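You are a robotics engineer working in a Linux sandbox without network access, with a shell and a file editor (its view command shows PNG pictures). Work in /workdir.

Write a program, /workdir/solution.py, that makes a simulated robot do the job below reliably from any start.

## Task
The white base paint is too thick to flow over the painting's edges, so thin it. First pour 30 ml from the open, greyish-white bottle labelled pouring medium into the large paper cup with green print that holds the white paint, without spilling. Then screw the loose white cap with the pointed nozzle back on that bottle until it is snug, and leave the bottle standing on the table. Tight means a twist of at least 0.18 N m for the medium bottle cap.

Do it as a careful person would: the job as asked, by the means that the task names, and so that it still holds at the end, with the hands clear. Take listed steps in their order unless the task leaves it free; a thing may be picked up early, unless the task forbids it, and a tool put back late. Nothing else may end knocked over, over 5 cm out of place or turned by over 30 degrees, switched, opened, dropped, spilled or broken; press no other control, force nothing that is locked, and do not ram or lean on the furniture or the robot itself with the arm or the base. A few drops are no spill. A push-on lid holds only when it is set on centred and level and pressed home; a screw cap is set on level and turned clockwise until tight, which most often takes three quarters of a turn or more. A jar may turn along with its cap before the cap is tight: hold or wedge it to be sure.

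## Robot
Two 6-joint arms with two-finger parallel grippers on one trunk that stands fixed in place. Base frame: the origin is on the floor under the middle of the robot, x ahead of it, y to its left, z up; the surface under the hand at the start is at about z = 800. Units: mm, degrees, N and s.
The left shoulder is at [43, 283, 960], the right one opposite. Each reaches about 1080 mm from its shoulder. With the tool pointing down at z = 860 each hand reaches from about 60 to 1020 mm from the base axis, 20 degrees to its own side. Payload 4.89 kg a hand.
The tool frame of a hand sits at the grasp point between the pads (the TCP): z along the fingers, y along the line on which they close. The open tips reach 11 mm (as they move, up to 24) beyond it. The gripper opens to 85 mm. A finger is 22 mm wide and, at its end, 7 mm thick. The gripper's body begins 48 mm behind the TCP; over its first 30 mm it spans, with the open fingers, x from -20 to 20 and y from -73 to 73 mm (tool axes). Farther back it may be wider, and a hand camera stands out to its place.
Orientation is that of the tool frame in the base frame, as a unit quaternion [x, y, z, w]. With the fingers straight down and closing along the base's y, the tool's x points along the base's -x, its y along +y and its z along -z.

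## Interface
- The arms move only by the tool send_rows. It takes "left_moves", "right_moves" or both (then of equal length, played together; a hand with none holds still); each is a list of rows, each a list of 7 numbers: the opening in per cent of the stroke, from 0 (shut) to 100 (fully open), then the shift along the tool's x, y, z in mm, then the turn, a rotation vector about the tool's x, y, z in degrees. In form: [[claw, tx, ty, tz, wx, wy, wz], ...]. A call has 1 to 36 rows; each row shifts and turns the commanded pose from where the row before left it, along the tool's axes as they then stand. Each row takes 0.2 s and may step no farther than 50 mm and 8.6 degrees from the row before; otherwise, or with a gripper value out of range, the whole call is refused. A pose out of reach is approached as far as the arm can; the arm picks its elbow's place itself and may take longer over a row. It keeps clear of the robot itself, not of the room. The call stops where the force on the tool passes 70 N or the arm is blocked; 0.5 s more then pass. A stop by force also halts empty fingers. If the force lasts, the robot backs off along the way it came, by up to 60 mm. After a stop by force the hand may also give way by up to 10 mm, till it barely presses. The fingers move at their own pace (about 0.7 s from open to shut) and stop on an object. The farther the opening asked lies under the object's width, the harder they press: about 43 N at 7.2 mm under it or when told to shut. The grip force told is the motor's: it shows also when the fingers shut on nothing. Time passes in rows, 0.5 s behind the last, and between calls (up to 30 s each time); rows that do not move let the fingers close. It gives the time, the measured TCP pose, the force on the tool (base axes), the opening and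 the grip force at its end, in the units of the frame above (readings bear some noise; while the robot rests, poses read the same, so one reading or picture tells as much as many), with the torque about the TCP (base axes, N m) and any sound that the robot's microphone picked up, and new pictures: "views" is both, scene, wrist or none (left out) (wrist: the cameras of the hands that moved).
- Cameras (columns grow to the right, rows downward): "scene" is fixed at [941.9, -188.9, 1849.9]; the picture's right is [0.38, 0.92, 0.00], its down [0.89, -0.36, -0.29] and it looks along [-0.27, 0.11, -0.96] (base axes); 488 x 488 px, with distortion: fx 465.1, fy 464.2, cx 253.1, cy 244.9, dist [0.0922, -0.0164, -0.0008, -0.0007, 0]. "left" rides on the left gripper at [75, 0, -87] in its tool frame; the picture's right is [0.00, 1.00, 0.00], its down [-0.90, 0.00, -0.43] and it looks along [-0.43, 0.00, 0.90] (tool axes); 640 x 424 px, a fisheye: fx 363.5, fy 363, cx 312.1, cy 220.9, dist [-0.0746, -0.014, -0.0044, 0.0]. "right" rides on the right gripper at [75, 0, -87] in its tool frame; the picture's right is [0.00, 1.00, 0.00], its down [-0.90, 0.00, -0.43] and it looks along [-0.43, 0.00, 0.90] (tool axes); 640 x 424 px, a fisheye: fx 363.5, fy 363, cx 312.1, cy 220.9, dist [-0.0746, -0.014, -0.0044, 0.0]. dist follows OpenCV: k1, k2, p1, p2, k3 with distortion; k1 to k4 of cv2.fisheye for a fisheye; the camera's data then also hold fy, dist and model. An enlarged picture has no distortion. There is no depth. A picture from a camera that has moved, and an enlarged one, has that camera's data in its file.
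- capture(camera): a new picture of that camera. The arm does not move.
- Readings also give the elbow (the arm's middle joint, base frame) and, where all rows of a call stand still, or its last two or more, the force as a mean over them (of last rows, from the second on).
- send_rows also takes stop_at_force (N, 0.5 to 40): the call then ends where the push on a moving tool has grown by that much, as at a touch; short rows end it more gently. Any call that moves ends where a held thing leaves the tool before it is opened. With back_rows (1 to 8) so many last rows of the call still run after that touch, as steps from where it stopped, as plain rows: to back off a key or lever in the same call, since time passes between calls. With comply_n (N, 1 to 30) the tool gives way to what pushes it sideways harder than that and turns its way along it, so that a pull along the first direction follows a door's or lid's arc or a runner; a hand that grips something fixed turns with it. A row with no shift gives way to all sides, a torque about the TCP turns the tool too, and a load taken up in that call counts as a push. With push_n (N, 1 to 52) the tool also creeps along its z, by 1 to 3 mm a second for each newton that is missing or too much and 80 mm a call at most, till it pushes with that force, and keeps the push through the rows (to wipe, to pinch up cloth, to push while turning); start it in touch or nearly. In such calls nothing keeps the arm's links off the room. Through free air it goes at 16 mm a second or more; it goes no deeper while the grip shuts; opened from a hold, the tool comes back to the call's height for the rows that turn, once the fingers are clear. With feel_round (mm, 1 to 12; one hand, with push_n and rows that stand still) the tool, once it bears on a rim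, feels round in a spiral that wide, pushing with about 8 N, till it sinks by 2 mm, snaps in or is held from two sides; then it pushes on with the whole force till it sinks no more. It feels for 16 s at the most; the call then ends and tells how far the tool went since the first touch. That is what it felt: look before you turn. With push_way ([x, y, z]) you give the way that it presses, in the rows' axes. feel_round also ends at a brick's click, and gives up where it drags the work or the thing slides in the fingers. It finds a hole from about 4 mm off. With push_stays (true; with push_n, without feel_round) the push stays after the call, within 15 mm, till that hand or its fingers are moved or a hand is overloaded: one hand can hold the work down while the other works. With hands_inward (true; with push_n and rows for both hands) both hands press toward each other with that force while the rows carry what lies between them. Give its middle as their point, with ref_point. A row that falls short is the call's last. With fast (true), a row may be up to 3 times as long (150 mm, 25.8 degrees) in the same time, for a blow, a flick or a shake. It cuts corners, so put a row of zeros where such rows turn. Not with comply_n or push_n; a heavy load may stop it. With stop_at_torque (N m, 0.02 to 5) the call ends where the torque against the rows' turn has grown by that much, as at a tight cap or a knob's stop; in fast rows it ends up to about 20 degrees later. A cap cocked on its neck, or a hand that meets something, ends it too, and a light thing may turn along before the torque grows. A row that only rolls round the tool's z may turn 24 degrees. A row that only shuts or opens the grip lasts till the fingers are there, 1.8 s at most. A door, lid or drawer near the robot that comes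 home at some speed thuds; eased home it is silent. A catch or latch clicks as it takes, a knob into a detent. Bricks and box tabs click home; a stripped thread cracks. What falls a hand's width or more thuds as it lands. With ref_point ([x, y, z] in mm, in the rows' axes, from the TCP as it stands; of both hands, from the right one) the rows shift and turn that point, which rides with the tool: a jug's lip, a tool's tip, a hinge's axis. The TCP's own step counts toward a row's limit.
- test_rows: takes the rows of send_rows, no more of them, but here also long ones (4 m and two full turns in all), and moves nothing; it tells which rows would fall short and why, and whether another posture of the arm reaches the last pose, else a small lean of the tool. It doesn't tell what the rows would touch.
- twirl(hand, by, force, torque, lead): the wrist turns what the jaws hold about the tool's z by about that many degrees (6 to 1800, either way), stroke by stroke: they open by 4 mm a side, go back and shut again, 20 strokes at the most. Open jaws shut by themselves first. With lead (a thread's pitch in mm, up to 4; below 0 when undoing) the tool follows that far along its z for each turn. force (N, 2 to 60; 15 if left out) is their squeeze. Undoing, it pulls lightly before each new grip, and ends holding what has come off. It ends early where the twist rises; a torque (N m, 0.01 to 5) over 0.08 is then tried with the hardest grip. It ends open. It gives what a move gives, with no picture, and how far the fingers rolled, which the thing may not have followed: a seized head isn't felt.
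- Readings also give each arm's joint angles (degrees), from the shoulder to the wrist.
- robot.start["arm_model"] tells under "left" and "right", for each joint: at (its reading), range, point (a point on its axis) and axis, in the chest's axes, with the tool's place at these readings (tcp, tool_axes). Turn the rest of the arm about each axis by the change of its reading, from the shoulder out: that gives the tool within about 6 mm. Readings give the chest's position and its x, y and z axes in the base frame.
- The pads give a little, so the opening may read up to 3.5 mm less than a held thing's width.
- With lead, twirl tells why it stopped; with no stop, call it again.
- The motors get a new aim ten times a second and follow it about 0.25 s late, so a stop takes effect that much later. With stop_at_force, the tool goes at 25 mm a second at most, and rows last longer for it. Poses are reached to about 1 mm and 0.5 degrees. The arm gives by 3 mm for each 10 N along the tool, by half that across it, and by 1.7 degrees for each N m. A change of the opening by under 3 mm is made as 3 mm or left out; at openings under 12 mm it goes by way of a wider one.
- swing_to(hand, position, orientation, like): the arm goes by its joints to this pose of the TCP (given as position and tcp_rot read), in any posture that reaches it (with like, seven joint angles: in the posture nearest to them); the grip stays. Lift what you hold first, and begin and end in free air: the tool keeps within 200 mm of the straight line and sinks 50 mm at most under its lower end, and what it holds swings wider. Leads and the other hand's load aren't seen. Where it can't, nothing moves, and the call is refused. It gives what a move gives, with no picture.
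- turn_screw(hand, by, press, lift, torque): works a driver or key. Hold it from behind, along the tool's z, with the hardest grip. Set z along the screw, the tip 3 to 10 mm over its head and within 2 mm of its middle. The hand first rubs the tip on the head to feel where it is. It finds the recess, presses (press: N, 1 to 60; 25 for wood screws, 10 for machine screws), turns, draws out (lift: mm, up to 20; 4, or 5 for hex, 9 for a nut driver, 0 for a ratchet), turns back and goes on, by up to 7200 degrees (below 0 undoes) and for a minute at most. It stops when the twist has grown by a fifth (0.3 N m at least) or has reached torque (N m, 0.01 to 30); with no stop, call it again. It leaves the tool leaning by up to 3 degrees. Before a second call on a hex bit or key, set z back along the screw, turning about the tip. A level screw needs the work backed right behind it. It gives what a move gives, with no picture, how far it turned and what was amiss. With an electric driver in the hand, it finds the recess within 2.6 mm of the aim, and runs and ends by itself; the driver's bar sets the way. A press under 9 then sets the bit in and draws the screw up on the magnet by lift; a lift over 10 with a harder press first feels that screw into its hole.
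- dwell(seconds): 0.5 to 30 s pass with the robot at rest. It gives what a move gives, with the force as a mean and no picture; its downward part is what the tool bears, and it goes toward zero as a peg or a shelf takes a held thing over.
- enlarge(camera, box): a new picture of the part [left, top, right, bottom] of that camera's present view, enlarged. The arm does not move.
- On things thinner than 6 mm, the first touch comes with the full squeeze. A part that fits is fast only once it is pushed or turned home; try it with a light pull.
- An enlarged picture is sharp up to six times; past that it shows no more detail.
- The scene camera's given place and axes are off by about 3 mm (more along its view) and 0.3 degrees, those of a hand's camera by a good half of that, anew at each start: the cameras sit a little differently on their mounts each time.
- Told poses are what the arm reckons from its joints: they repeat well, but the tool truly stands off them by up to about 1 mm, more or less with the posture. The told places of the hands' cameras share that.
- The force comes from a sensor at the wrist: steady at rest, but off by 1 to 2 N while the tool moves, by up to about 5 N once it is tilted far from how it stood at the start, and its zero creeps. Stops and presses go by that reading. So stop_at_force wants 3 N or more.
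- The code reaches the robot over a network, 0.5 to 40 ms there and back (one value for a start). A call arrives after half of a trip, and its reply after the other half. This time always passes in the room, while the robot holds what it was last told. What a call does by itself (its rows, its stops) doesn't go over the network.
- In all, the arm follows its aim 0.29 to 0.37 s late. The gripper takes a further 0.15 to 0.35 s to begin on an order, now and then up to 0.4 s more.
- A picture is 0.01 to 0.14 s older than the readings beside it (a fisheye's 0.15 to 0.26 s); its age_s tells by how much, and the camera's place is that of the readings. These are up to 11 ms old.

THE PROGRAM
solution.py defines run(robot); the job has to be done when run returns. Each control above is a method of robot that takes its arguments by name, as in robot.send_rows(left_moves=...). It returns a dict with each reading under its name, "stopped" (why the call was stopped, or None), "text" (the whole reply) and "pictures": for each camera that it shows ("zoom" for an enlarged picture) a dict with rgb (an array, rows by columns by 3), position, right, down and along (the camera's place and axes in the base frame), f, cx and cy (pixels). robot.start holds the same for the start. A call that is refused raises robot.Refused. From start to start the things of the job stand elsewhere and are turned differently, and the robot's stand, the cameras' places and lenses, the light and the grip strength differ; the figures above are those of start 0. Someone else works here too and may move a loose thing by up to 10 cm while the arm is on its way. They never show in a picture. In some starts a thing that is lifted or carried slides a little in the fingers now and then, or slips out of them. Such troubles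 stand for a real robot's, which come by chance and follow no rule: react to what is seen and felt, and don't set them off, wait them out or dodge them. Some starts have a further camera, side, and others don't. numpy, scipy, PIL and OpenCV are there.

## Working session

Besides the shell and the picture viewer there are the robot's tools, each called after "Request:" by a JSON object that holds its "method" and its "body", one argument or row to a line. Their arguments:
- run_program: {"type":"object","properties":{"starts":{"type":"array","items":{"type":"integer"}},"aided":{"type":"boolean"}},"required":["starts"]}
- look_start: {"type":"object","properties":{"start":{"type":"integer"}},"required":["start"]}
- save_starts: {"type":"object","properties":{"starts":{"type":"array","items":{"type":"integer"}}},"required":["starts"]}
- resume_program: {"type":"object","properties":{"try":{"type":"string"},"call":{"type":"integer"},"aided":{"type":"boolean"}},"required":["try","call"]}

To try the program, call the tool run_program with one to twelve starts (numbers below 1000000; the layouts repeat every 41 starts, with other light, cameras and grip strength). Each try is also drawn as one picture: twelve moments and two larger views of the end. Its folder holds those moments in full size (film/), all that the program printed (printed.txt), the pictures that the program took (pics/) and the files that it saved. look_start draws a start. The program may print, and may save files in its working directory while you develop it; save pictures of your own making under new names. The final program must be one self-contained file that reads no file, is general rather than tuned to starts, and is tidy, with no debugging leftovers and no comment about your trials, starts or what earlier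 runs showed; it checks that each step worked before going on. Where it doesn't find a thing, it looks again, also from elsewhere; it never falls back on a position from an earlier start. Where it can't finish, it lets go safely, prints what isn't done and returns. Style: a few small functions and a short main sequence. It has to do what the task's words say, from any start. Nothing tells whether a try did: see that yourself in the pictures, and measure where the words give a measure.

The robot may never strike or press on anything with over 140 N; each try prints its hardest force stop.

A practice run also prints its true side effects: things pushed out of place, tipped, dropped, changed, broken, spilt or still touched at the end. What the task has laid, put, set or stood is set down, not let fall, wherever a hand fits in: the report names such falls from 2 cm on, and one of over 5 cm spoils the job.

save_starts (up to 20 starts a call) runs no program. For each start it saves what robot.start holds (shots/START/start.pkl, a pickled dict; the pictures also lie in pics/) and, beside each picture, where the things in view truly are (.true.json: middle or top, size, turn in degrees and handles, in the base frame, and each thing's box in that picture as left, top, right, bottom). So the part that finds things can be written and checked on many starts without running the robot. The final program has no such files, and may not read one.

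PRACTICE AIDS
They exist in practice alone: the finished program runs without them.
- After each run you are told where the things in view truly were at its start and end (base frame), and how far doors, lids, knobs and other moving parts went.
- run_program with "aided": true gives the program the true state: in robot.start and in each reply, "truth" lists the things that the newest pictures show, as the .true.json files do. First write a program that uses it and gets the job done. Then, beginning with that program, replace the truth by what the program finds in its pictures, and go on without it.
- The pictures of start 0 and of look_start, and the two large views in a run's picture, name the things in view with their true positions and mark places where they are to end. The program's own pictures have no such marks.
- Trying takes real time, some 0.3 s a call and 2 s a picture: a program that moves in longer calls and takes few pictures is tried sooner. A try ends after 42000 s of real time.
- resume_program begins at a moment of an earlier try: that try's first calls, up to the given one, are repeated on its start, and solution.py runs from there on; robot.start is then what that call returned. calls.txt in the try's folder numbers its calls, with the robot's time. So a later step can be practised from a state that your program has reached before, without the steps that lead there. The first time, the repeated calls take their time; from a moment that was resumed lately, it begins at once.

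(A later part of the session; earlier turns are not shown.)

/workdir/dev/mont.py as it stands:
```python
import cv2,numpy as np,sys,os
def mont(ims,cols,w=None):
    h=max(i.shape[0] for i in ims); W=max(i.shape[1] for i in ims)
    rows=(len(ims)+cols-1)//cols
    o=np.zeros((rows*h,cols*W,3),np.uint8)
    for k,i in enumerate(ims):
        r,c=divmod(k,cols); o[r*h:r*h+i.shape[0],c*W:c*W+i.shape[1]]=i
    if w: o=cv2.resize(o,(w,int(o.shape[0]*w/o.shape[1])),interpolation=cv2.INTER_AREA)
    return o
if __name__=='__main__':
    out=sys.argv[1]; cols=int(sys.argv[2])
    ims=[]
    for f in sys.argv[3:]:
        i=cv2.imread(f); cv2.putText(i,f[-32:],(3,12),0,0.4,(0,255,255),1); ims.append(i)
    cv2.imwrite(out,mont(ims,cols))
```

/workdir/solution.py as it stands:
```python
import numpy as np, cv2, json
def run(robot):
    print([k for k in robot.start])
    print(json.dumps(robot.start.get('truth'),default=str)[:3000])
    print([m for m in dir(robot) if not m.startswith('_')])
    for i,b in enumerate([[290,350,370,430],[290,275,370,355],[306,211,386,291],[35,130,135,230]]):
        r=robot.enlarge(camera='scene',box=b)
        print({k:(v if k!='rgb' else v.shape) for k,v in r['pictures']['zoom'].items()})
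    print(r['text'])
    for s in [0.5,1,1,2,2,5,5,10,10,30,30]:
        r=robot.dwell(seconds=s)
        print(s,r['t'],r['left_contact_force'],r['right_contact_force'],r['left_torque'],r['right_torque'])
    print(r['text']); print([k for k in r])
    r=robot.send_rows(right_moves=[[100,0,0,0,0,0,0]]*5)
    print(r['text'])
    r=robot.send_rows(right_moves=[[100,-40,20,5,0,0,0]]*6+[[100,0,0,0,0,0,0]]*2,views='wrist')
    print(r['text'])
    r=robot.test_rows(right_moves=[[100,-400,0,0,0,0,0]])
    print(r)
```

Request:
{"method": "run_program", "body": {
  "starts": [0],
  "aided": true
}}

```text
start 0: the program ran to its end; ended at 106 s after 18 calls; force stops 0; side effects: none; picture: runs/005_start0/film.png
truly, at the start (base frame, mm): pouring medium bottle middle [1010.0, -51.0, 880.0], turned 65.0 degrees; large white paint cup middle [863.0, 6.0, 842.0], turned 179.0 degrees; turquoise paint bottle cap middle [450.0, -530.0, 944.0], turned -68.0 degrees; airbrush middle [610.0, 259.0, 806.0], turned 82.0 degrees; yellow paint bottle cap middle [340.0, -530.0, 944.0], turned -89.0 degrees; air hose middle [591.0, -215.0, 804.0]; pressure knob middle [819.0, -302.0, 968.0], turned to 120.0 degrees (shut 0.0, open 240.0); small empty cup middle [300.0, -260.0, 827.0], turned -90.0 degrees; kitchen scale middle [375.0, -390.0, 809.0], turned -90.0 degrees; turquoise paint bottle middle [450.0, -530.0, 874.0], turned -68.0 degrees; medium bottle cap middle [750.0, 120.0, 823.0], turned -90.0 degrees; yellow paint bottle middle [340.0, -530.0, 874.0], turned -89.0 degrees; painting spatula middle [724.0, 25.0, 807.0], turned -9.0 degrees; kitchen scale tare button middle [289.0, -445.0, 819.0], slid to -0.0 (shut 0.0, open 2.0)
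truly, at the end (base frame, mm): pouring medium bottle middle [1010.0, -51.0, 880.0], turned 65.0 degrees; large white paint cup middle [863.0, 6.0, 842.0], turned 179.0 degrees; pressure knob middle [819.0, -302.0, 968.0], turned to 120.0 degrees (shut 0.0, open 240.0); crumpled paper towel middle [693.0, -71.0, 808.0]; stir stick middle [796.0, -55.0, 801.0], turned 2.0 degrees; airbrush middle [610.0, 259.0, 806.0], turned 82.0 degrees; air hose middle [591.0, -215.0, 804.0]; airbrush trigger middle [643.0, 266.0, 807.0], slid to -0.0 (shut 0.0, open 4.0); painting spatula middle [724.0, 25.0, 807.0], turned -9.0 degrees; air compressor middle [871.0, -379.0, 897.0], turned -90.0 degrees; compressor switch middle [833.0, -435.0, 893.0], turned to 14.0 degrees (shut 14.0, open -14.0); medium bottle cap middle [750.0, 120.0, 823.0], turned -90.0 degrees
truly, parts that move: pressure knob turns from 0 (shut) to 240 (open) degrees: 120 at the start, 120 to 120 on the way, 120 at the end; kitchen scale tare button slides from 0 (shut) to 2 (open) mm: -0 at the start, -0 to -0 on the way, -0 at the end; airbrush trigger slides from 0 (shut) to 4 (open) mm: -0 at the start, -0 to -0 on the way, -0 at the end; compressor switch turns from 14 (shut) to -14 (open) degrees: 14 at the start, 14 to 14 on the way, 14 at the end
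 [0.1, 0.1, 960.0]
chest axes: [[1.0, 0.0001, 0.0], [-0.0001, 1.0, 0.0], [0.0, 0.0, 1.0]]
{'stopped': None, 'text': 'right hand would fall short: row 1 (row 1: joint 3 at its end (1 is at the shoulder); short by 312.0 mm and 0.0 degrees; no clear posture reaches the last pose from here)', 'right hand would fall short': 'row 1 (row 1: joint 3 at its end (1 is at the shoulder); short by 312.0 mm and 0.0 degrees; no clear posture reaches the last pose from here)', 'truth': [{'name': 'pouring medium bottle', 'centre': [1010.0, -51.0, 880.0], 'size': [60.0, 60.0, 160.0], 'yaw': 65.0, 'tilt': 0, 'foot_top_z': [800.0, 960.0]}, {'name': 'large white paint cup', 'centre': [863.0, 6.0, 842.0], 'size': [83.0, 81.0, 84.0], 'yaw': 179.0, 'tilt': 0, 'foot_top_z': [800.0, 884.0]}, {'name': 'pressure knob', 'centre': [819.0, -302.0, 968.0], 'handles': [[819.0, -302.0, 969.0]], 'moves': 'turns', 'axis': [0.0, 0.0, -1.0], 'pivot': [819.0, -302.0, 956.0], 'now': 120.0, 'shut_open': [0.0, 240.0]}, {'name': 'crumpled paper towel', 'centre': [693.0, -71.0, 808.0], 'corners': [[726.0, -69.0, 812.0], [668.0, -49.0, 812.0], [666.0, -79.0, 809.0], [717.0, -90.0, 806.0]], 'top_z': 818.0}, {'name': 'stir stick', 'centre': [796.0, -55.0, 801.0], 'size': [114.0, 10.0, 2.0], 'yaw': 2.0, 'tilt': 0, 'foot_top_z': [800.0, 802.0]}, {'name': 'airbrush', 'centre': [610.0, 259.0, 806.0], 'size': [161.0, 48.0, 13.0], 'yaw': 82.0, 'tilt': 1, 'foot_top_z': [799.0, 813.0]}, {'name': 'air hose', 'centre': [591.0, -215.0, 804.0], 'corners': [[655.0, -516.0, 803.0], [587.0, 260.0, 806.0], [573.0, 258.0, 805.0], [578.0, -519.0, 803.0]], 'top_z': 820.0}, {'name': 'airbrush trigger', 'centre': [643.0, 266.0, 807.0], 'handles': [[646.0, 265.0, 807.0]], 'moves': 'slides', 'axis': [-0.99, 0.14, -0.02], 'now': -0.0, 'shut_open':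 [0.0, 4.0]}, {'name': 'painting spatula', 'centre': [724.0, 25.0, 807.0], 'size': [166.0, 25.0, 18.0], 'yaw': -9.0, 'tilt': 10, 'foot_top_z': [796.0, 819.0]}, {'name': 'air compressor', 'centre': [871.0, -379.0, 897.0], 'size': [241.0, 170.0, 194.0], 'yaw': -90.0, 'tilt': 0, 'foot_top_z': [800.0, 994.0]}, {'name': 'compressor switch', 'centre': [833.0, -435.0, 893.0], 'handles': [[827.0, -435.0, 892.0]], 'moves': 'turns', 'axis': [0.0, -1.0, 0.0], 'pivot': [837.0, -435.0, 894.0], 'now': 14.0, 'shut_open': [14.0, -14.0]}, {'name': 'medium bottle cap', 'centre': [750.0, 120.0, 823.0], 'size': [37.0, 37.0, 47.0], 'yaw': -90.0, 'tilt': 0, 'foot_top_z': [800.0, 847.0]}], 'pictures': {}}
```

```bash
cd /workdir; cut -c1-1200 runs/005_start0/printed.txt; ls runs/005_start0 runs/005_start0/pics; cat runs/005_start0/calls.txt; python3 dev/mont.py v/a.png 2 runs/005_start0/pics/*zoom*.png
```

```text
['stopped', 'text', 't', 'left_position', 'left_tcp_rot', 'left_contact_force', 'left_torque', 'left_opening', 'left_finger_force', 'left_joint angles', 'left_elbow', 'right_position', 'right_tcp_rot', 'right_contact_force', 'right_torque', 'right_opening', 'right_finger_force', 'right_joint angles', 'right_elbow', 'chest position', 'chest axes', 'truth', 'pictures', 'arm_model']
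[{"name": "pouring medium bottle", "centre": [1010.0, -51.0, 880.0], "size": [60.0, 60.0, 160.0], "yaw": 65.0, "tilt": 0, "foot_top_z": [800.0, 960.0]}, {"name": "large white paint cup", "centre": [863.0, 6.0, 842.0], "size": [83.0, 81.0, 84.0], "yaw": 179.0, "tilt": 0, "foot_top_z": [800.0, 884.0]}, {"name": "turquoise paint bottle cap", "centre": [450.0, -530.0, 944.0], "size": [36.0, 36.0, 16.0], "yaw": -68.0, "tilt": 0, "foot_top_z": [936.0, 952.0]}, {"name": "airbrush", "centre": [610.0, 259.0, 806.0], "size": [161.0, 48.0, 13.0], "yaw": 82.0, "tilt": 1, "foot_top_z": [799.0, 813.0]}, {"name": "yellow paint bottle cap", "centre": [340.0, -530.0, 944.0], "size": [36.0, 36.0, 16.0], "yaw": -89.0, "tilt": 0, "foot_top_z": [936.0, 952.0]}, {"name": "air hose", "centre": [591.0, -215.0, 804.0], "corners": [[655.0, -516.0, 803.0], [587.0, 260.0, 806.0], [573.0, 258.0, 805.0], [578.0, -519.0, 803.0]], "top_z": 820.0}, {"name": "pressure knob", "centre": [819.0, -302.0, 968.0], "handles": [[819.0, -302.0, 969.0]], "moves": "turns", "axis": [0.0, 0.0, -1.0], "pivot": [819.0, -302.0, 956.0], "now": 120.0, "shut_open": [0.0, 240.0]}, {"name": "small empty cup", "centre": [300.0, -260.0, 
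['Refused', 'start']
{'position': array([ 941.9, -188.9, 1849.9]), 'right': array([0.3807, 0.9247, 0.    ]), 'down': array([ 0.8857, -0.3647, -0.2872]), 'along': array([-0.2656,  0.1093, -0.9579]), 'f': 2858.6, 'cx': -224.1, 'cy': -639.1, 'age_s': 0.069, 'rgb': (488, 488, 3)}
{'position': array([ 941.9, -188.9, 1849.9]), 'right': array([0.3807, 0.9247, 0.    ]), 'down': array([ 0.8857, -0.3647, -0.2872]), 'along': array([-0.2656,  0.1093, -0.9579]), 'f': 2846.9, 'cx': -224.2, 'cy': -184.0, 'age_s': 0.089, 'rgb': (488, 488, 3)}
{'position': array([ 941.9, -188.9, 1849.9]), 'right': array([0.3807, 0.9247, 0.    ]), 'down': array([ 0.8857, -0.3647, -0.2872]), 'along': array([-0.2656,  0.1093, -0.9579]), 'f': 2835.4, 'cx': -319.5, 'cy': 206.8, 'age_s': 0.109, 'rgb': (488, 488, 3)}
{'position': array([ 941.9, -188.9, 1849.9]), 'right': array([0.3807, 0.9247, 0.    ]), 'down': array([ 0.8857, -0.3647, -0.2872]), 'along': array([-0.2656,  0.1093, -0.9579]), 'f': 2287.7, 'cx': 1056.8, 'cy': 559.4, 'age_s': 0.052, 'rgb': (488, 488, 3)}
4.92 times; it has an f, cx and cy of its own
0.5 1.1 [0.0, 0.2, 0.0] [-0.3, 0.1, -0.1] [-0.03, 0.01, 0.0] [-0.01, -0.05, 0.0]
1 2.6 [-0.1, 0.0, -0.1] [-0.1, 0.2, 0.1] [0.01, -0.01, 0.0] [-0.03, -0.01, 0.0]
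1 4.1 [0.2, 0.0, -0.1] [0.0, 0.1, -0.1] [-0.01, 0.04, 0.01] [0.0, -0.01, 0.0]
2 6.6 [-0.1, 0.0, 0.0] [0.1, 0.3, 0.3] [-0.01, -0.01, -0.01] [-0.04, 0.02, 0.0]
2 9.2 [0.0, -0.2, 0.1] [0.1, 0.0, -0.1] [0.03, 0.0, -0.01] [0.0, 0.01, 0.0]
5 14.7 [0.1, 0.1, 0.1] [0.1, -0.2, 0.0] [-0.02, 0.02, 0.0] [0.02, 0.02, 0.0]
5 20.2 [0.1, 0.1, 0.0] [0.0, 0.1, 0.2] [-0.01, 0.01, 0.0] [-0.02, 0.0, 0.0]
10 30.7 [-0.1, 0.0, -0.2] [-0.1, -0.1, -0.2] [0.0, 0.0, 0.0] [0.01, -0.02, 0.0]
10 41.2 [-0.1, -0.1, -0.4] [0.0, 0.0, 0.0] [0.01, 0.0, 0.01] [0.0, -0.01, 0.0]
30 71.7 [0.0, 0.2, -0.3] [0.1, 0.1, 0.0] [-0.02, 0.01, 0.01] [-0.02, 0.0, -0.01]
30 102.2 [0.4, 0.1, 0.1] [0.1, 0.0, -0.1] [-0.02, 0.07, 0.0] [0.0, 0.01, -0.01]
t: 102.2
left_position: [511.7, 228.6, 1160.1]
left_tcp_rot: [0.0, 1.0, 0.0, 0.0]
left_contact_force: [0.4, 0.1, 0.1]
left_mean force: [0.01, -0.01, -0.1]
left_torque: [-0.02, 0.07, 0.0]
left_opening: 85.1
left_finger_force: 0.0
left_joint angles: [7.1, -2.6, 0.0, 90.1, 87.4, 90.0, 7.1]
left_elbow: [39.9, 415.0, 1384.9]
right_position: [493.5, -265.8, 1175.4]
right_tcp_rot: [0.0, 1.0, 0.0, 0.0]
right_contact_force: [0.1, 0.0, -0.1]
right_mean force: [-0.04, -0.09, -0.19]
right_torque: [0.0, 0.01, -0.01]
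right_opening: 85.1
right_finger_force: 0.0
right_joint angles: [2.6, -6.8, 0.0, 91.7, 84.9, 90.0, 2.7]
right_elbow: [8.8, -415.1, 1381.9]
chest position: [-0.0, 0.1, 960.0]
chest axes: [[1.0, 0.0, 0.0], [0.0, 1.0, 0.0], [0.0, 0.0, 1.0]]
['stopped', 'text', 't', 'left_position', 'left_tcp_rot', 'left_contact_force', 'left_mean force', 'left_torque', 'left_opening', 'left_finger_force', 'left_joint angles', 'left_elbow', 'right_position', 'right_tcp_rot', 'right_contact_force', 'right_mean force', 'right_torque', 'right_opening', 'right_finger_force', 'right_joint angles', 'right_elbow', 'chest position', 'chest axes', 'truth', 'pictures']
t: 103.9
left_position: [511.7, 228.5, 1160.1]
left_tcp_rot: [0.0, 1.0, 0.0, 0.0]
left_contact_force: [0.0, 0.0, -0.3]
left_mean force: [0.06, -0.04, -0.14]
left_torque: [0.0, 0.01, 0.01]
left_opening: 85.1
left_finger_force: 0.1
left_joint angles: [7.1, -2.6, 0.0, 90.1, 87.4, 90.0, 7.1]
left_elbow: [39.9, 415.0, 1384.9]
right_position: [493.5, -265.8, 1175.4]
right_tcp_rot: [0.0, 1.0, 0.0, 0.0]
right_contact_force: [-0.2, 0.2, -0.4]
right_mean force: [-0.05, -0.08, -0.2]
right_torque: [-0.02, -0.03, 0.0]
right_opening: 85.1
right_finger_force: 0.1
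right_joint angles: [2.6, -6.8, 0.0, 91.7, 84.9, 90.0, 2.7]
right_elbow: [8.8, -415.1, 1381.9]
right joints allow a turn about the tool's z of: [170.0, -170.0]
chest position: [-0.0, 0.1, 960.0]
chest axes: [[1.0, 0.0, 0.0], [0.0, 1.0, 0.0], [0.0, 0.0, 1.0]]
t: 106.1
left_position: [511.8, 228.6, 1160.1]
left_tcp_rot: [0.0, 1.0, 0.0, 0.0]
left_contact_force: [0.1, -0.1, -0.4]
left_mean force: [0.11, -0.36, -0.37]
left_torque: [0.03, 0.03, -0.02]
left_opening: 85.1
left_finger_force: 0.1
left_joint angles: [7.1, -2.6, 0.0, 90.1, 87.4, 90.0, 7.1]
left_elbow: [40.1, 416.0, 1385.0]
right_position: [733.2, -145.9, 1144.9]
right_tcp_rot: [0.0, 1.0, 0.0, 0.0]
right_contact_force: [-0.7, 0.0, 0.0]
right_mean force: [-0.22, 0.16, 0.23]
right_torque: [-0.01, -0.07, 0.01]
right_opening: 85.1
right_finger_force: 0.0
right_joint angles: [11.5, 32.5, 0.0, 47.5, 80.0, 90.0, 11.5]
right_elbow: [281.8, -368.1, 1318.9]
right joints allow a turn about the tool's z of: [160.0, -180.0]
chest position: [0.1, 0.1, 960.0]
chest axes: [[1.0, 0.0001, 0.0], [-0.0001, 1.0, 0.0], [0.0, 0.0, 1.0]]
{'stopped': None, 'text': 'right hand would fall short: row 1 (row 1: joint 3 at its end (1 is at the shoulder); short by 312.0 mm and 0.0 degrees; no clear posture reaches the last pose from here)', 'right hand would fall short': 'row 1 (row 1: joint 3 at its end (1 is at the shoulder); short by 312.0 mm and 0.0 degrees; no clear posture reaches the last pose from here)', 'truth': [{'name': 'pouring medium bottle', 'centre': [1010.0, -51.0, 880.0], 'size': [60.0, 60.0, 160.0], 'yaw': 65.0, 'tilt': 0, 'foot_top_z': [800.0, 960.0]}, {'name': 'large white paint cup', 'centre': [863.0, 6.0, 842.0], 'size': [83.0, 81.0, 84.0], 'yaw': 179.0, 'tilt': 0, 'foot_top_z': [800.0, 884.0]}, {'name': 'pressure knob', 'centre':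 [819.0, -302.0, 968.0], 'handles': [[819.0, -302.0, 969.0]], 'moves': 'turns', 'axis': [0.0, 0.0, -1.0], 'pivot': [819.0, -302.0, 956.0], 'now': 120.0, 'shut_open': [0.0, 240.0]}, {'name': 'crumpled paper towel', 'centre': [693.0, -71.0, 808.0], 'corners': [[726.0, -69.0, 812.0], [668.0, -49.0, 812.0], [666.0, -79.0, 809.0], [717.0, -90.0, 806.0]], 'top_z': 818.0}, {'name': 'stir stick', 'centre': [796.0, -55.0, 801.0], 'size': [114.0, 10.0, 2.0], 'yaw': 2.0, 'tilt': 0, 'f
runs/005_start0:
calls.txt
film
film.png
pics
printed.txt
solution.py

runs/005_start0/pics:
000_left.json
000_left.png
000_right.json
000_right.png
000_scene.json
000_scene.png
001_zoom.json
001_zoom.png
002_zoom.json
002_zoom.png
003_zoom.json
003_zoom.png
004_zoom.json
004_zoom.png
024_right.json
024_right.png
1 0.0 s enlarge
2 0.1 s enlarge
3 0.1 s enlarge
4 0.1 s enlarge
5 1.1 s dwell
6 2.6 s dwell
7 4.1 s dwell
8 6.6 s dwell
9 9.2 s dwell
10 14.7 s dwell
11 20.2 s dwell
12 30.7 s dwell
13 41.2 s dwell
14 71.7 s dwell
15 102.2 s dwell
16 103.9 s send_rows
17 106.1 s send_rows
18 106.2 s test_rows
```

View /workdir/v/a.png

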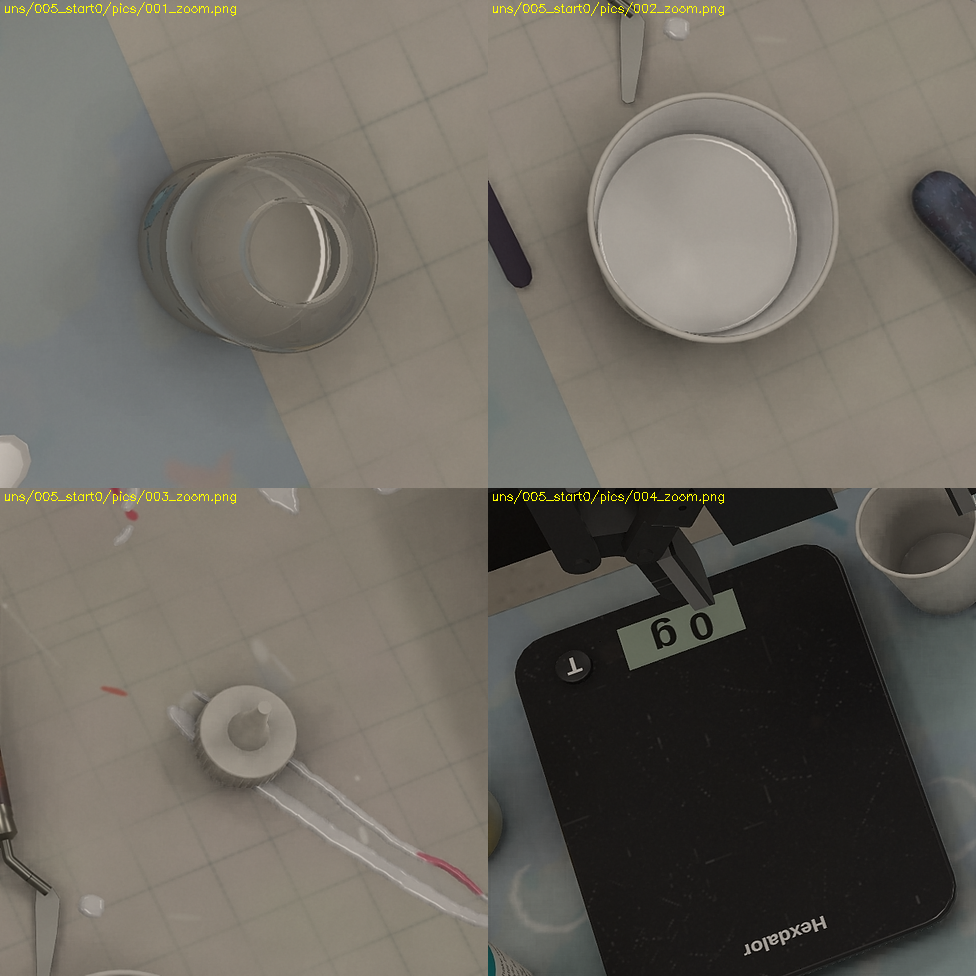

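```bash
cd /workdir; cat > dev/kin.py <<'E'
import numpy as np,pickle,json,glob
from scipy.spatial.transform import Rotation as Rot
from scipy.optimize import least_squares
M=pickle.load(open('/workdir/shots/0/start.pkl','rb'))['arm_model']
def fk(hand,q,pts=False):
    m=M[hand]; R=np.eye(3); t=np.zeros(3); P=[]
    for i in range(7):
        p=np.array(m['point'][i]); P.append(R@p+t+[0,0,960])
        if i==2: continue
        r=Rot.from_rotvec(np.array(m['axis'][i])*np.radians(q[i]-m['at'][i])).as_matrix()
        t=R@(p-r@p)+t; R=R@r
    out=R@np.array(m['tcp'])+t+[0,0,960], R@np.array(m['tool_axes']).T
    return (*out,P) if pts else out
def ik(hand,p,R,q0=None):
    m=M[hand]; q0=np.array(m['at'] if q0 is None else q0,float); idx=[0,1,3,4,5,6]
    lo=np.array([m['range'][i][0] for i in idx]); hi=np.array([m['range'][i][1] for i in idx])
    def f(x):
        q=np.zeros(7); q[idx]=x; pp,RR=fk(hand,q)
        return np.r_[pp-p, 300*Rot.from_matrix(RR@R.T).as_rotvec()]
    s=least_squares(f,np.clip(q0[idx],lo+1e-3,hi-1e-3),bounds=(lo,hi))
    q=np.zeros(7); q[idx]=s.x
    return q,np.linalg.norm(s.fun)
def follow(hand,poses,q0=None,n=8):
    q=np.array(M[hand]['at'] if q0 is None else q0,float); p0,R0=fk(hand,q); out=[]
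    for p,R in poses:
        rv=Rot.from_matrix(R0.T@R).as_rotvec(); worst=0
        for k in range(1,n+1):
            q,e=ik(hand,p0+(p-p0)*k/n,R0@Rot.from_rotvec(rv*k/n).as_matrix(),q); worst=max(worst,e)
        p0,R0=p,R; out.append((q,worst))
    return out
def tool(az,pitch,roll=0):
    """z points along azimuth az, pitch degrees below level; roll 0: camera on top/far side, 180: under/near side"""
    a,b=np.radians([az,pitch])
    z=np.array([np.cos(a)*np.cos(b),np.sin(a)*np.cos(b),-np.sin(b)])
    x=np.array([np.cos(a)*np.sin(b),np.sin(a)*np.sin(b),np.cos(b)])
    return np.c_[x,np.cross(z,x),z]@Rot.from_euler('z',roll,degrees=True).as_matrix()
def truth(s):
    th={}
    for f in glob.glob(f'/workdir/shots/{s}/pics/*.true.json'):
        for t in json.load(open(f))['things']: th[t['name']]=t
    return th
E
cat > dev/t1.py <<'E'
import sys; sys.path.insert(0,'/workdir/dev')
from kin import *
np.set_printoptions(precision=0,suppress=True,linewidth=160)
print(M['right'])
rel=[]
for s in range(41):
    t=truth(s); b=np.array(t['pouring medium bottle']['centre']); c=np.array(t['large white paint cup']['centre'])
    d=c-b; rel.append((np.hypot(*d[:2]),np.degrees(np.arctan2(-d[1],-d[0]))))
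    sz=[tuple(t[n]['size']) for n in ('pouring medium bottle','large white paint cup','medium bottle cap') if n in t]
    if s<3 or sz[:2]!=[(60,60,160),(83,81,84)]: print(s,sz)
print(np.array(sorted(rel,key=lambda r:r[1])).T)
names=set()
for s in range(60): names|=set(truth(s))
print(names)
for n in names:
    for s in range(60):
        t=truth(s)
        if n in t and 'medium bottle cap' in t:
            o=np.array(t['medium bottle cap']['centre'])-[700,70,823]
            print(n,np.array(t[n]['centre'])-o,t[n].get('size'),t[n].get('yaw'),t[n].get('foot_top_z')); break
E
python3 dev/t1.py
```

```text
{'at': [2.65, -6.81, 0.0, 91.65, 84.87, 89.99, 2.65], 'range': [[-170.0, 170.0], [-95.0, 112.0], [0.0, 0.0], [2.0, 164.0], [-66.0, 273.0], [-170.0, 170.0], [-175.0, 175.0]], 'point': [[60.0, -420.0, 0.0], [53.6, -282.1, 0.0], [53.6, -282.1, 0.0], [9.4, -415.3, 422.0], [399.4, -397.3, 457.2], [393.5, -270.4, 457.2], [493.4, -265.8, 357.2]], 'axis': [[0.0, 0.0, 1.0], [-0.0462, 0.9989, 0.0], [0.0, 0.0, 0.0], [-0.0462, 0.9989, 0.0], [0.0462, -0.9989, 0.0], [-0.9989, -0.0462, -0.0004], [0.0004, 0.0003, -1.0]], 'slides': [False, False, False, False, False, False, False], 'tcp': [493.5, -265.7, 215.2], 'tool_axes': [[-1.0, 0.0001, -0.0004], [0.0001, 1.0, 0.0003], [0.0004, 0.0003, -1.0]]}
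0 [(60.0, 60.0, 160.0), (83.0, 81.0, 84.0), (37.0, 37.0, 47.0)]
1 [(60.0, 60.0, 160.0), (83.0, 81.0, 84.0), (37.0, 37.0, 47.0)]
2 [(60.0, 60.0, 160.0), (83.0, 81.0, 84.0)]
[[101. 144. 126. 119. 153. 135. 128. 158. 154. 165.  97. 154. 170. 138. 107. 109. 136. 125. 134. 108. 120. 140. 106. 139. 115. 136. 102. 121. 117. 127. 129.
  115. 106. 141. 137. 161. 116. 142. 150. 108. 120.]
 [-28. -26. -26. -24. -23. -23. -22. -21. -16. -14. -14. -13. -13. -10. -10.  -9.  -6.  -3.  -2.  -2.  -1.  -1.  -0.   1.   1.   1.   2.   5.   5.   5.  11.
   12.  12.  15.  15.  17.  19.  19.  27.  31.  34.]]
{'kitchen scale', 'turquoise paint bottle cap', 'airbrush', 'kitchen scale tare button', 'first tripod leg', 'navy paint cup', 'wet painting', 'turquoise paint bottle', 'airbrush trigger', 'large white paint cup', 'pressure knob', 'small empty cup', 'compressor switch', 'air hose', 'bleed valve', 'crumpled paper towel', 'yellow paint bottle cap', 'air compressor', 'yellow paint bottle', 'first leg lock', 'medium bottle cap', 'pouring medium bottle', 'painting spatula', 'stir stick'}
kitchen scale [ 325. -440.  809.] [170.0, 220.0, 18.0] -90.0 [800.0, 818.0]
turquoise paint bottle cap [ 400. -580.  944.] [36.0, 36.0, 16.0] -68.0 [936.0, 952.0]
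airbrush [560. 209. 806.] [161.0, 48.0, 13.0] 82.0 [799.0, 813.0]
kitchen scale tare button [ 239. -495.  819.] None None None
first tripod leg [952. 179. 901.] None None None
navy paint cup [632. 563. 827.] [53.0, 51.0, 54.0] -90.0 [800.0, 854.0]
wet painting [768. 321. 826.] [254.0, 254.0, 51.0] -96.0 [800.0, 851.0]
turquoise paint bottle [ 400. -580.  874.] [53.0, 53.0, 149.0] -68.0 [800.0, 949.0]
airbrush trigger [593. 215. 807.] None None None
large white paint cup [813. -44. 842.] [83.0, 81.0, 84.0] 179.0 [800.0, 884.0]
pressure knob [ 769. -352.  968.] None None None
small empty cup [ 250. -310.  827.] [58.0, 57.0, 54.0] -90.0 [800.0, 854.0]
compressor switch [ 783. -485.  893.] None None None
air hose [ 541. -265.  804.] None None None
bleed valve [ 769. -352.  864.] None None None
crumpled paper towel [ 643. -121.  808.] None None None
yellow paint bottle cap [ 290. -580.  944.] [36.0, 36.0, 16.0] -89.0 [936.0, 952.0]
air compressor [ 821. -430.  897.] [241.0, 170.0, 194.0] -90.0 [800.0, 994.0]
yellow paint bottle [ 290. -580.  874.] [53.0, 53.0, 149.0] -89.0 [800.0, 949.0]
first leg lock [927. 154. 877.] None None None
medium bottle cap [700.  70. 823.] [37.0, 37.0, 47.0] -90.0 [800.0, 847.0]
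pouring medium bottle [ 960. -101.  880.] [60.0, 60.0, 160.0] 65.0 [800.0, 960.0]
painting spatula [674. -25. 807.] [166.0, 25.0, 18.0] -9.0 [796.0, 819.0]
stir stick [ 746. -105.  801.] [114.0, 10.0, 2.0] 2.0 [800.0, 802.0]
```

```bash
cd /workdir; cat > dev/lib.py <<'E'
import numpy as np, cv2, json
from scipy.spatial.transform import Rotation as Rot
np.set_printoptions(precision=2,suppress=True,linewidth=160)
UP=np.array([0,0,1.])
def tool(az,pitch,roll=0):
    a,b=np.radians([az,pitch])
    z=np.array([np.cos(a)*np.cos(b),np.sin(a)*np.cos(b),-np.sin(b)])
    x=np.array([np.cos(a)*np.sin(b),np.sin(a)*np.sin(b),np.cos(b)])
    return np.c_[x,np.cross(z,x),z]@Rot.from_euler('z',roll,degrees=True).as_matrix()
CAM=np.array([75,0,-87.]); CAMDIR=np.array([-0.43,0,0.903])
class Bot:
    def __init__(s,robot):
        s.robot=robot; s.r=dict(robot.start); s.grip={'left':100,'right':100}; s.truth={}
        s.note(robot.start)
    def note(s,r):
        s.r.update(r)
        for t in r.get('truth',[]): s.truth[t['name']]=t
        return r
    def pose(s,h): return np.array(s.r[h+'_position']),Rot.from_quat(s.r[h+'_tcp_rot']).as_matrix()
    def rows(s,h,poses,step=35,turn=7):
        p0,R0=s.pose(h); out=[]
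        for p,R in poses:
            rv=Rot.from_matrix(R0.T@R).as_rotvec(); d=np.array(p)-p0
            n=int(max(1,np.ceil(np.linalg.norm(d)/step),np.ceil(np.degrees(np.linalg.norm(rv))/turn)))
            for k in range(n):
                Rk=R0@Rot.from_rotvec(rv*k/n).as_matrix()
                out.append([s.grip[h],*map(float,Rk.T@d/n),*map(float,np.degrees(rv)/n)])
            p0,R0=np.array(p),R
        return out
    def go(s,h,*poses,step=35,turn=7,rest=0,**kw):
        rows=s.rows(h,poses,step,turn)+[[s.grip[h],0,0,0,0,0,0]]*rest
        for i in range(0,len(rows),36):
            k=dict(kw)
            if i+36<len(rows): k.pop('views',None)
            r=s.note(s.robot.send_rows(**{h+'_moves':rows[i:i+36]},**k))
            if r['stopped']: print('stopped',r['stopped']); break
        p,R=s.pose(h); print(h,'t',r['t'],'at',p,'err',p-poses[-1][0],round(np.degrees(Rot.from_matrix(R.T@poses[-1][1]).magnitude()),2),'q',r[h+'_joint angles'],'F',r[h+'_contact_force'])
        return r
    def jaw(s,h,mm,n=1,**kw):
        s.grip[h]=float(np.clip(mm/85*100,0,100))
        r=s.note(s.robot.send_rows(**{h+'_moves':[[s.grip[h],0,0,0,0,0,0]]*n},**kw))
        print(h,'jaw',mm,r[h+'_opening'],r[h+'_finger_force'],r[h+'_contact_force'],r['stopped'])
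        return r
    def viewpose(s,target,R,dist,tilt=0):
        d=Rot.from_euler('y',-tilt,degrees=True).apply(CAMDIR)
        return np.array(target)-R@(d*dist+CAM),R
def project(pic,P):
    P=np.asarray(P,float); d=(P-pic['position'])@np.c_[pic['right'],pic['down'],pic['along']]
    x,y=d[...,0]/d[...,2],d[...,1]/d[...,2]
    k=pic.get('dist')
    if pic.get('model')=='fisheye':
        r=np.hypot(d[...,0],d[...,1])+1e-9; t=np.arctan2(r,d[...,2]); t2=t*t
        td=t*(1+t2*(k[0]+t2*(k[1]+t2*(k[2]+t2*k[3])))); x,y=td*d[...,0]/r,td*d[...,1]/r
    elif k is not None:
        r2=x*x+y*y; g=1+r2*(k[0]+r2*(k[1]+r2*k[4]))
        x,y=x*g+2*k[2]*x*y+k[3]*(r2+2*x*x),y*g+k[2]*(r2+2*y*y)+2*k[3]*x*y
    return np.stack([pic['f']*x+pic['cx'],pic.get('fy',pic['f'])*y+pic['cy']],-1)
def zoom(robot,cam,pic,P,rad):
    P=np.asarray(P,float); u=project(pic,P); h=rad*pic['f']/np.linalg.norm(P-pic['position'])
    H,W=pic['rgb'].shape[:2]; a=W/H
    box=[u[0]-h*a,u[1]-h,u[0]+h*a,u[1]+h]
    box=[int(np.clip(round(v),0,m-1)) for v,m in zip(box,(W,H,W,H))]
    return robot.enlarge(camera=cam,box=box)['pictures']['zoom']
E
cat > dev/e1.py <<'E'
def run(robot):
    b=Bot(robot); T=b.truth
    B=np.array(T['pouring medium bottle']['centre']); C=np.array(T['large white paint cup']['centre']); K=np.array(T['medium bottle cap']['centre'])
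    # left: cap from above, cup at 50 deg
    r=b.go('left',b.viewpose(K,tool(-30,90,180),220,10),views='wrist',rest=2); zoom(robot,'left',r['pictures']['left'],K,35)
    r=b.go('left',b.viewpose(C+[0,0,25],tool(-35,70,180),260,10),views='wrist',rest=2); zoom(robot,'left',r['pictures']['left'],C+[0,0,10],60); zoom(robot,'left',r['pictures']['left'],B,100)
    r=b.go('left',b.viewpose(K,tool(-30,50,180),220,10),views='wrist',rest=2); zoom(robot,'left',r['pictures']['left'],K,35); zoom(robot,'left',r['pictures']['left'],C,60); zoom(robot,'left',r['pictures']['left'],B,100)
    b.go('left',([512,250,1100],tool(0,90,180)))
    r=b.go('right',([700,-200,1100],tool(25,60,180)),b.viewpose(B,tool(35,45,180),260,10),views='both',rest=2); zoom(robot,'right',r['pictures']['right'],B,100); zoom(robot,'right',r['pictures']['right'],B+[0,0,60],35); zoom(robot,'right',r['pictures']['right'],C,60)
E
cat > dev/mk.sh <<'E'
#!/bin/bash
cd /workdir; cat "$@" > solution.py
E
chmod +x dev/mk.sh; dev/mk.sh dev/lib.py dev/e1.py
cat > dev/t2.py <<'E'
import sys; sys.path.insert(0,'/workdir/dev')
from kin import *
import lib
np.set_printoptions(precision=0,suppress=True,linewidth=160)
vp=lambda *a: lib.Bot.viewpose(None,*a)
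B=np.array([1010,-51,880.]);C=np.array([863,6,842.]);K=np.array([750,120,823.])
for h,ps in (('left',[vp(K,tool(-30,90,180),220,10),vp(C+[0,0,25],tool(-35,70,180),260,10),vp(K,tool(-30,50,180),220,10)]),('right',[(np.array([700,-200,1100]),tool(25,60,180)),vp(B,tool(35,45,180),260,10)])):
    for (p,R),(q,e) in zip(ps,follow(h,ps)): print(h,p,q,e)
E
python3 dev/t2.py
```

```text
left [704. 146. 915.] [ 12.  33.   0.  81. 114.  90. -18.] 9.779651012755706e-12
left [770.  71. 958.] [ 14.  35.   0.  79. 132.  83. -20.] 6.273673295343535e-13
left [664. 170. 860.] [  5.  30.   0. 121. 188.  74. -20.] 1.4911979177849795e-12
right [ 700 -200 1100] [  4.  11.   0.  97. 135.  80. -19.] 6.53883542834615e-13
right [ 894. -132.  915.] [  5.  47.   0.  78. 166.  69. -23.] 1.6797599848333649e-12
```

```bash
cd /workdir; sed -i 's/tool(-30,50,180),220,10/tool(-30,50,180),260,10/' dev/e1.py; dev/mk.sh dev/lib.py dev/e1.py
```

```text
(no output)
```

Request:
{"method": "run_program", "body": {
  "starts": [0],
  "aided": true
}}

```text
start 0: the program ran to its end; ended at 14 s after 14 calls; force stops 0; side effects: none; picture: runs/006_start0/film.png
truly, at the start (base frame, mm): pouring medium bottle middle [1010.0, -51.0, 880.0], turned 65.0 degrees; large white paint cup middle [863.0, 6.0, 842.0], turned 179.0 degrees; turquoise paint bottle cap middle [450.0, -530.0, 944.0], turned -68.0 degrees; airbrush middle [610.0, 259.0, 806.0], turned 82.0 degrees; yellow paint bottle cap middle [340.0, -530.0, 944.0], turned -89.0 degrees; air hose middle [591.0, -215.0, 804.0]; pressure knob middle [819.0, -302.0, 968.0], turned to 120.0 degrees (shut 0.0, open 240.0); small empty cup middle [300.0, -260.0, 827.0], turned -90.0 degrees; kitchen scale middle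 [375.0, -390.0, 809.0], turned -90.0 degrees; turquoise paint bottle middle [450.0, -530.0, 874.0], turned -68.0 degrees; medium bottle cap middle [750.0, 120.0, 823.0], turned -90.0 degrees; yellow paint bottle middle [340.0, -530.0, 874.0], turned -89.0 degrees; painting spatula middle [724.0, 25.0, 807.0], turned -9.0 degrees; kitchen scale tare button middle [289.0, -445.0, 819.0], slid to -0.0 (shut 0.0, open 2.0)
truly, at the end (base frame, mm): pouring medium bottle middle [1010.0, -51.0, 880.0], turned 65.0 degrees; large white paint cup middle [863.0, 6.0, 842.0], turned 179.0 degrees; stir stick middle [796.0, -55.0, 801.0], turned 2.0 degrees; pressure knob middle [819.0, -302.0, 968.0], turned to 120.0 degrees (shut 0.0, open 240.0); crumpled paper towel middle [693.0, -71.0, 808.0]; air compressor middle [871.0, -379.0, 897.0], turned -90.0 degrees; shallow drip dish middle [1080.0, -260.0, 806.0], turned -90.0 degrees; offset spatula middle [984.0, 132.0, 807.0], turned 17.0 degrees; painting spatula middle [724.0, 25.0, 807.0], turned -9.0 degrees; medium bottle cap middle [750.0, 120.0, 823.0], turned -90.0 degrees; compressor switch middle [833.0, -435.0, 893.0], turned to 14.0 degrees (shut 14.0, open -14.0); airbrush middle [610.0, 259.0, 806.0], turned 82.0 degrees; airbrush trigger middle [643.0, 266.0, 807.0], slid to -0.0 (shut 0.0, open 4.0); air hose middle [591.0, -215.0, 804.0]; first leg lock middle [977.0, 205.0, 877.0], turned to -0.0 degrees (shut 0.0, open 70.0); plastic paint spreader middle [1122.0, 136.0, 805.0], turned 10.0 degrees
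truly, parts that move: pressure knob turns from 0 (shut) to 240 (open) degrees: 120 at the start, 120 to 120 on the way, 120 at the end; kitchen scale tare button slides from 0 (shut) to 2 (open) mm: -0 at the start, -0 to -0 on the way, -0 at the end; airbrush trigger slides from 0 (shut) to 4 (open) mm: -0 at the start, -0 to -0 on the way, -0 at the end; first leg lock turns from 0 (shut) to 70 (open) degrees: -0 at the start, -0 to -0 on the way, -0 at the end; first tripod leg slides from 0 (shut) to 180 (open) mm: -0 at the start, -0 to -0 on the way, -0 at the end; compressor switch turns from 14 (shut) to -14 (open) degrees: 14 at the start, 14 to 14 on the way, 14 at the end
left t 3.1 at [704.2 146.1 915.2] err [-0.2  -0.23 -0.01] 0.29 q [12.0, 32.6, 0.0, 81.6, 114.4, 90.0, -18.1] F [0.1, 0.3, 0.3]
left t 5.0 at [769.9  72.  957.6] err [ 0.27  0.62 -0.72] 0.26 q [14.2, 34.8, 0.0, 78.6, 131.9, 83.0, -19.5] F [1.5, -0.6, -0.8]
left t 7.3 at [630.1 188.5 870.4] err [-0.09 -0.67  0.57] 0.26 q [2.5, 25.2, 0.0, 127.2, 188.8, 72.7, -21.9] F [2.8, -1.6, -1.4]
left t 9.8 at [ 510.6  250.2 1099.9] err [-1.4  0.2 -0.1] 0.4 q [4.4, -3.8, 0.0, 100.0, 96.4, 89.8, 4.6] F [0.1, 0.1, -0.4]
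right t 13.9 at [ 894.3 -132.5  914.7] err [ 0.53 -0.11  0.1 ] 0.03 q [4.5, 47.3, 0.0, 78.3, 166.3, 69.0, -22.6] F [-0.5, -0.3, 0.6]
```

```bash
cd /workdir; ls runs/006_start0/pics/*.png; python3 dev/mont.py v/a.png 3 $(ls runs/006_start0/pics/*.png | grep -v 000_ | grep -v scene)
```

```text
runs/006_start0/pics/000_left.png
runs/006_start0/pics/000_right.png
runs/006_start0/pics/000_scene.png
runs/006_start0/pics/001_left.png
runs/006_start0/pics/002_zoom.png
runs/006_start0/pics/003_left.png
runs/006_start0/pics/004_zoom.png
runs/006_start0/pics/006_zoom.png
runs/006_start0/pics/007_left.png
runs/006_start0/pics/008_zoom.png
runs/006_start0/pics/009_zoom.png
runs/006_start0/pics/010_zoom.png
runs/006_start0/pics/012_right.png
runs/006_start0/pics/012_scene.png
runs/006_start0/pics/013_zoom.png
runs/006_start0/pics/014_zoom.png
runs/006_start0/pics/015_zoom.png
```

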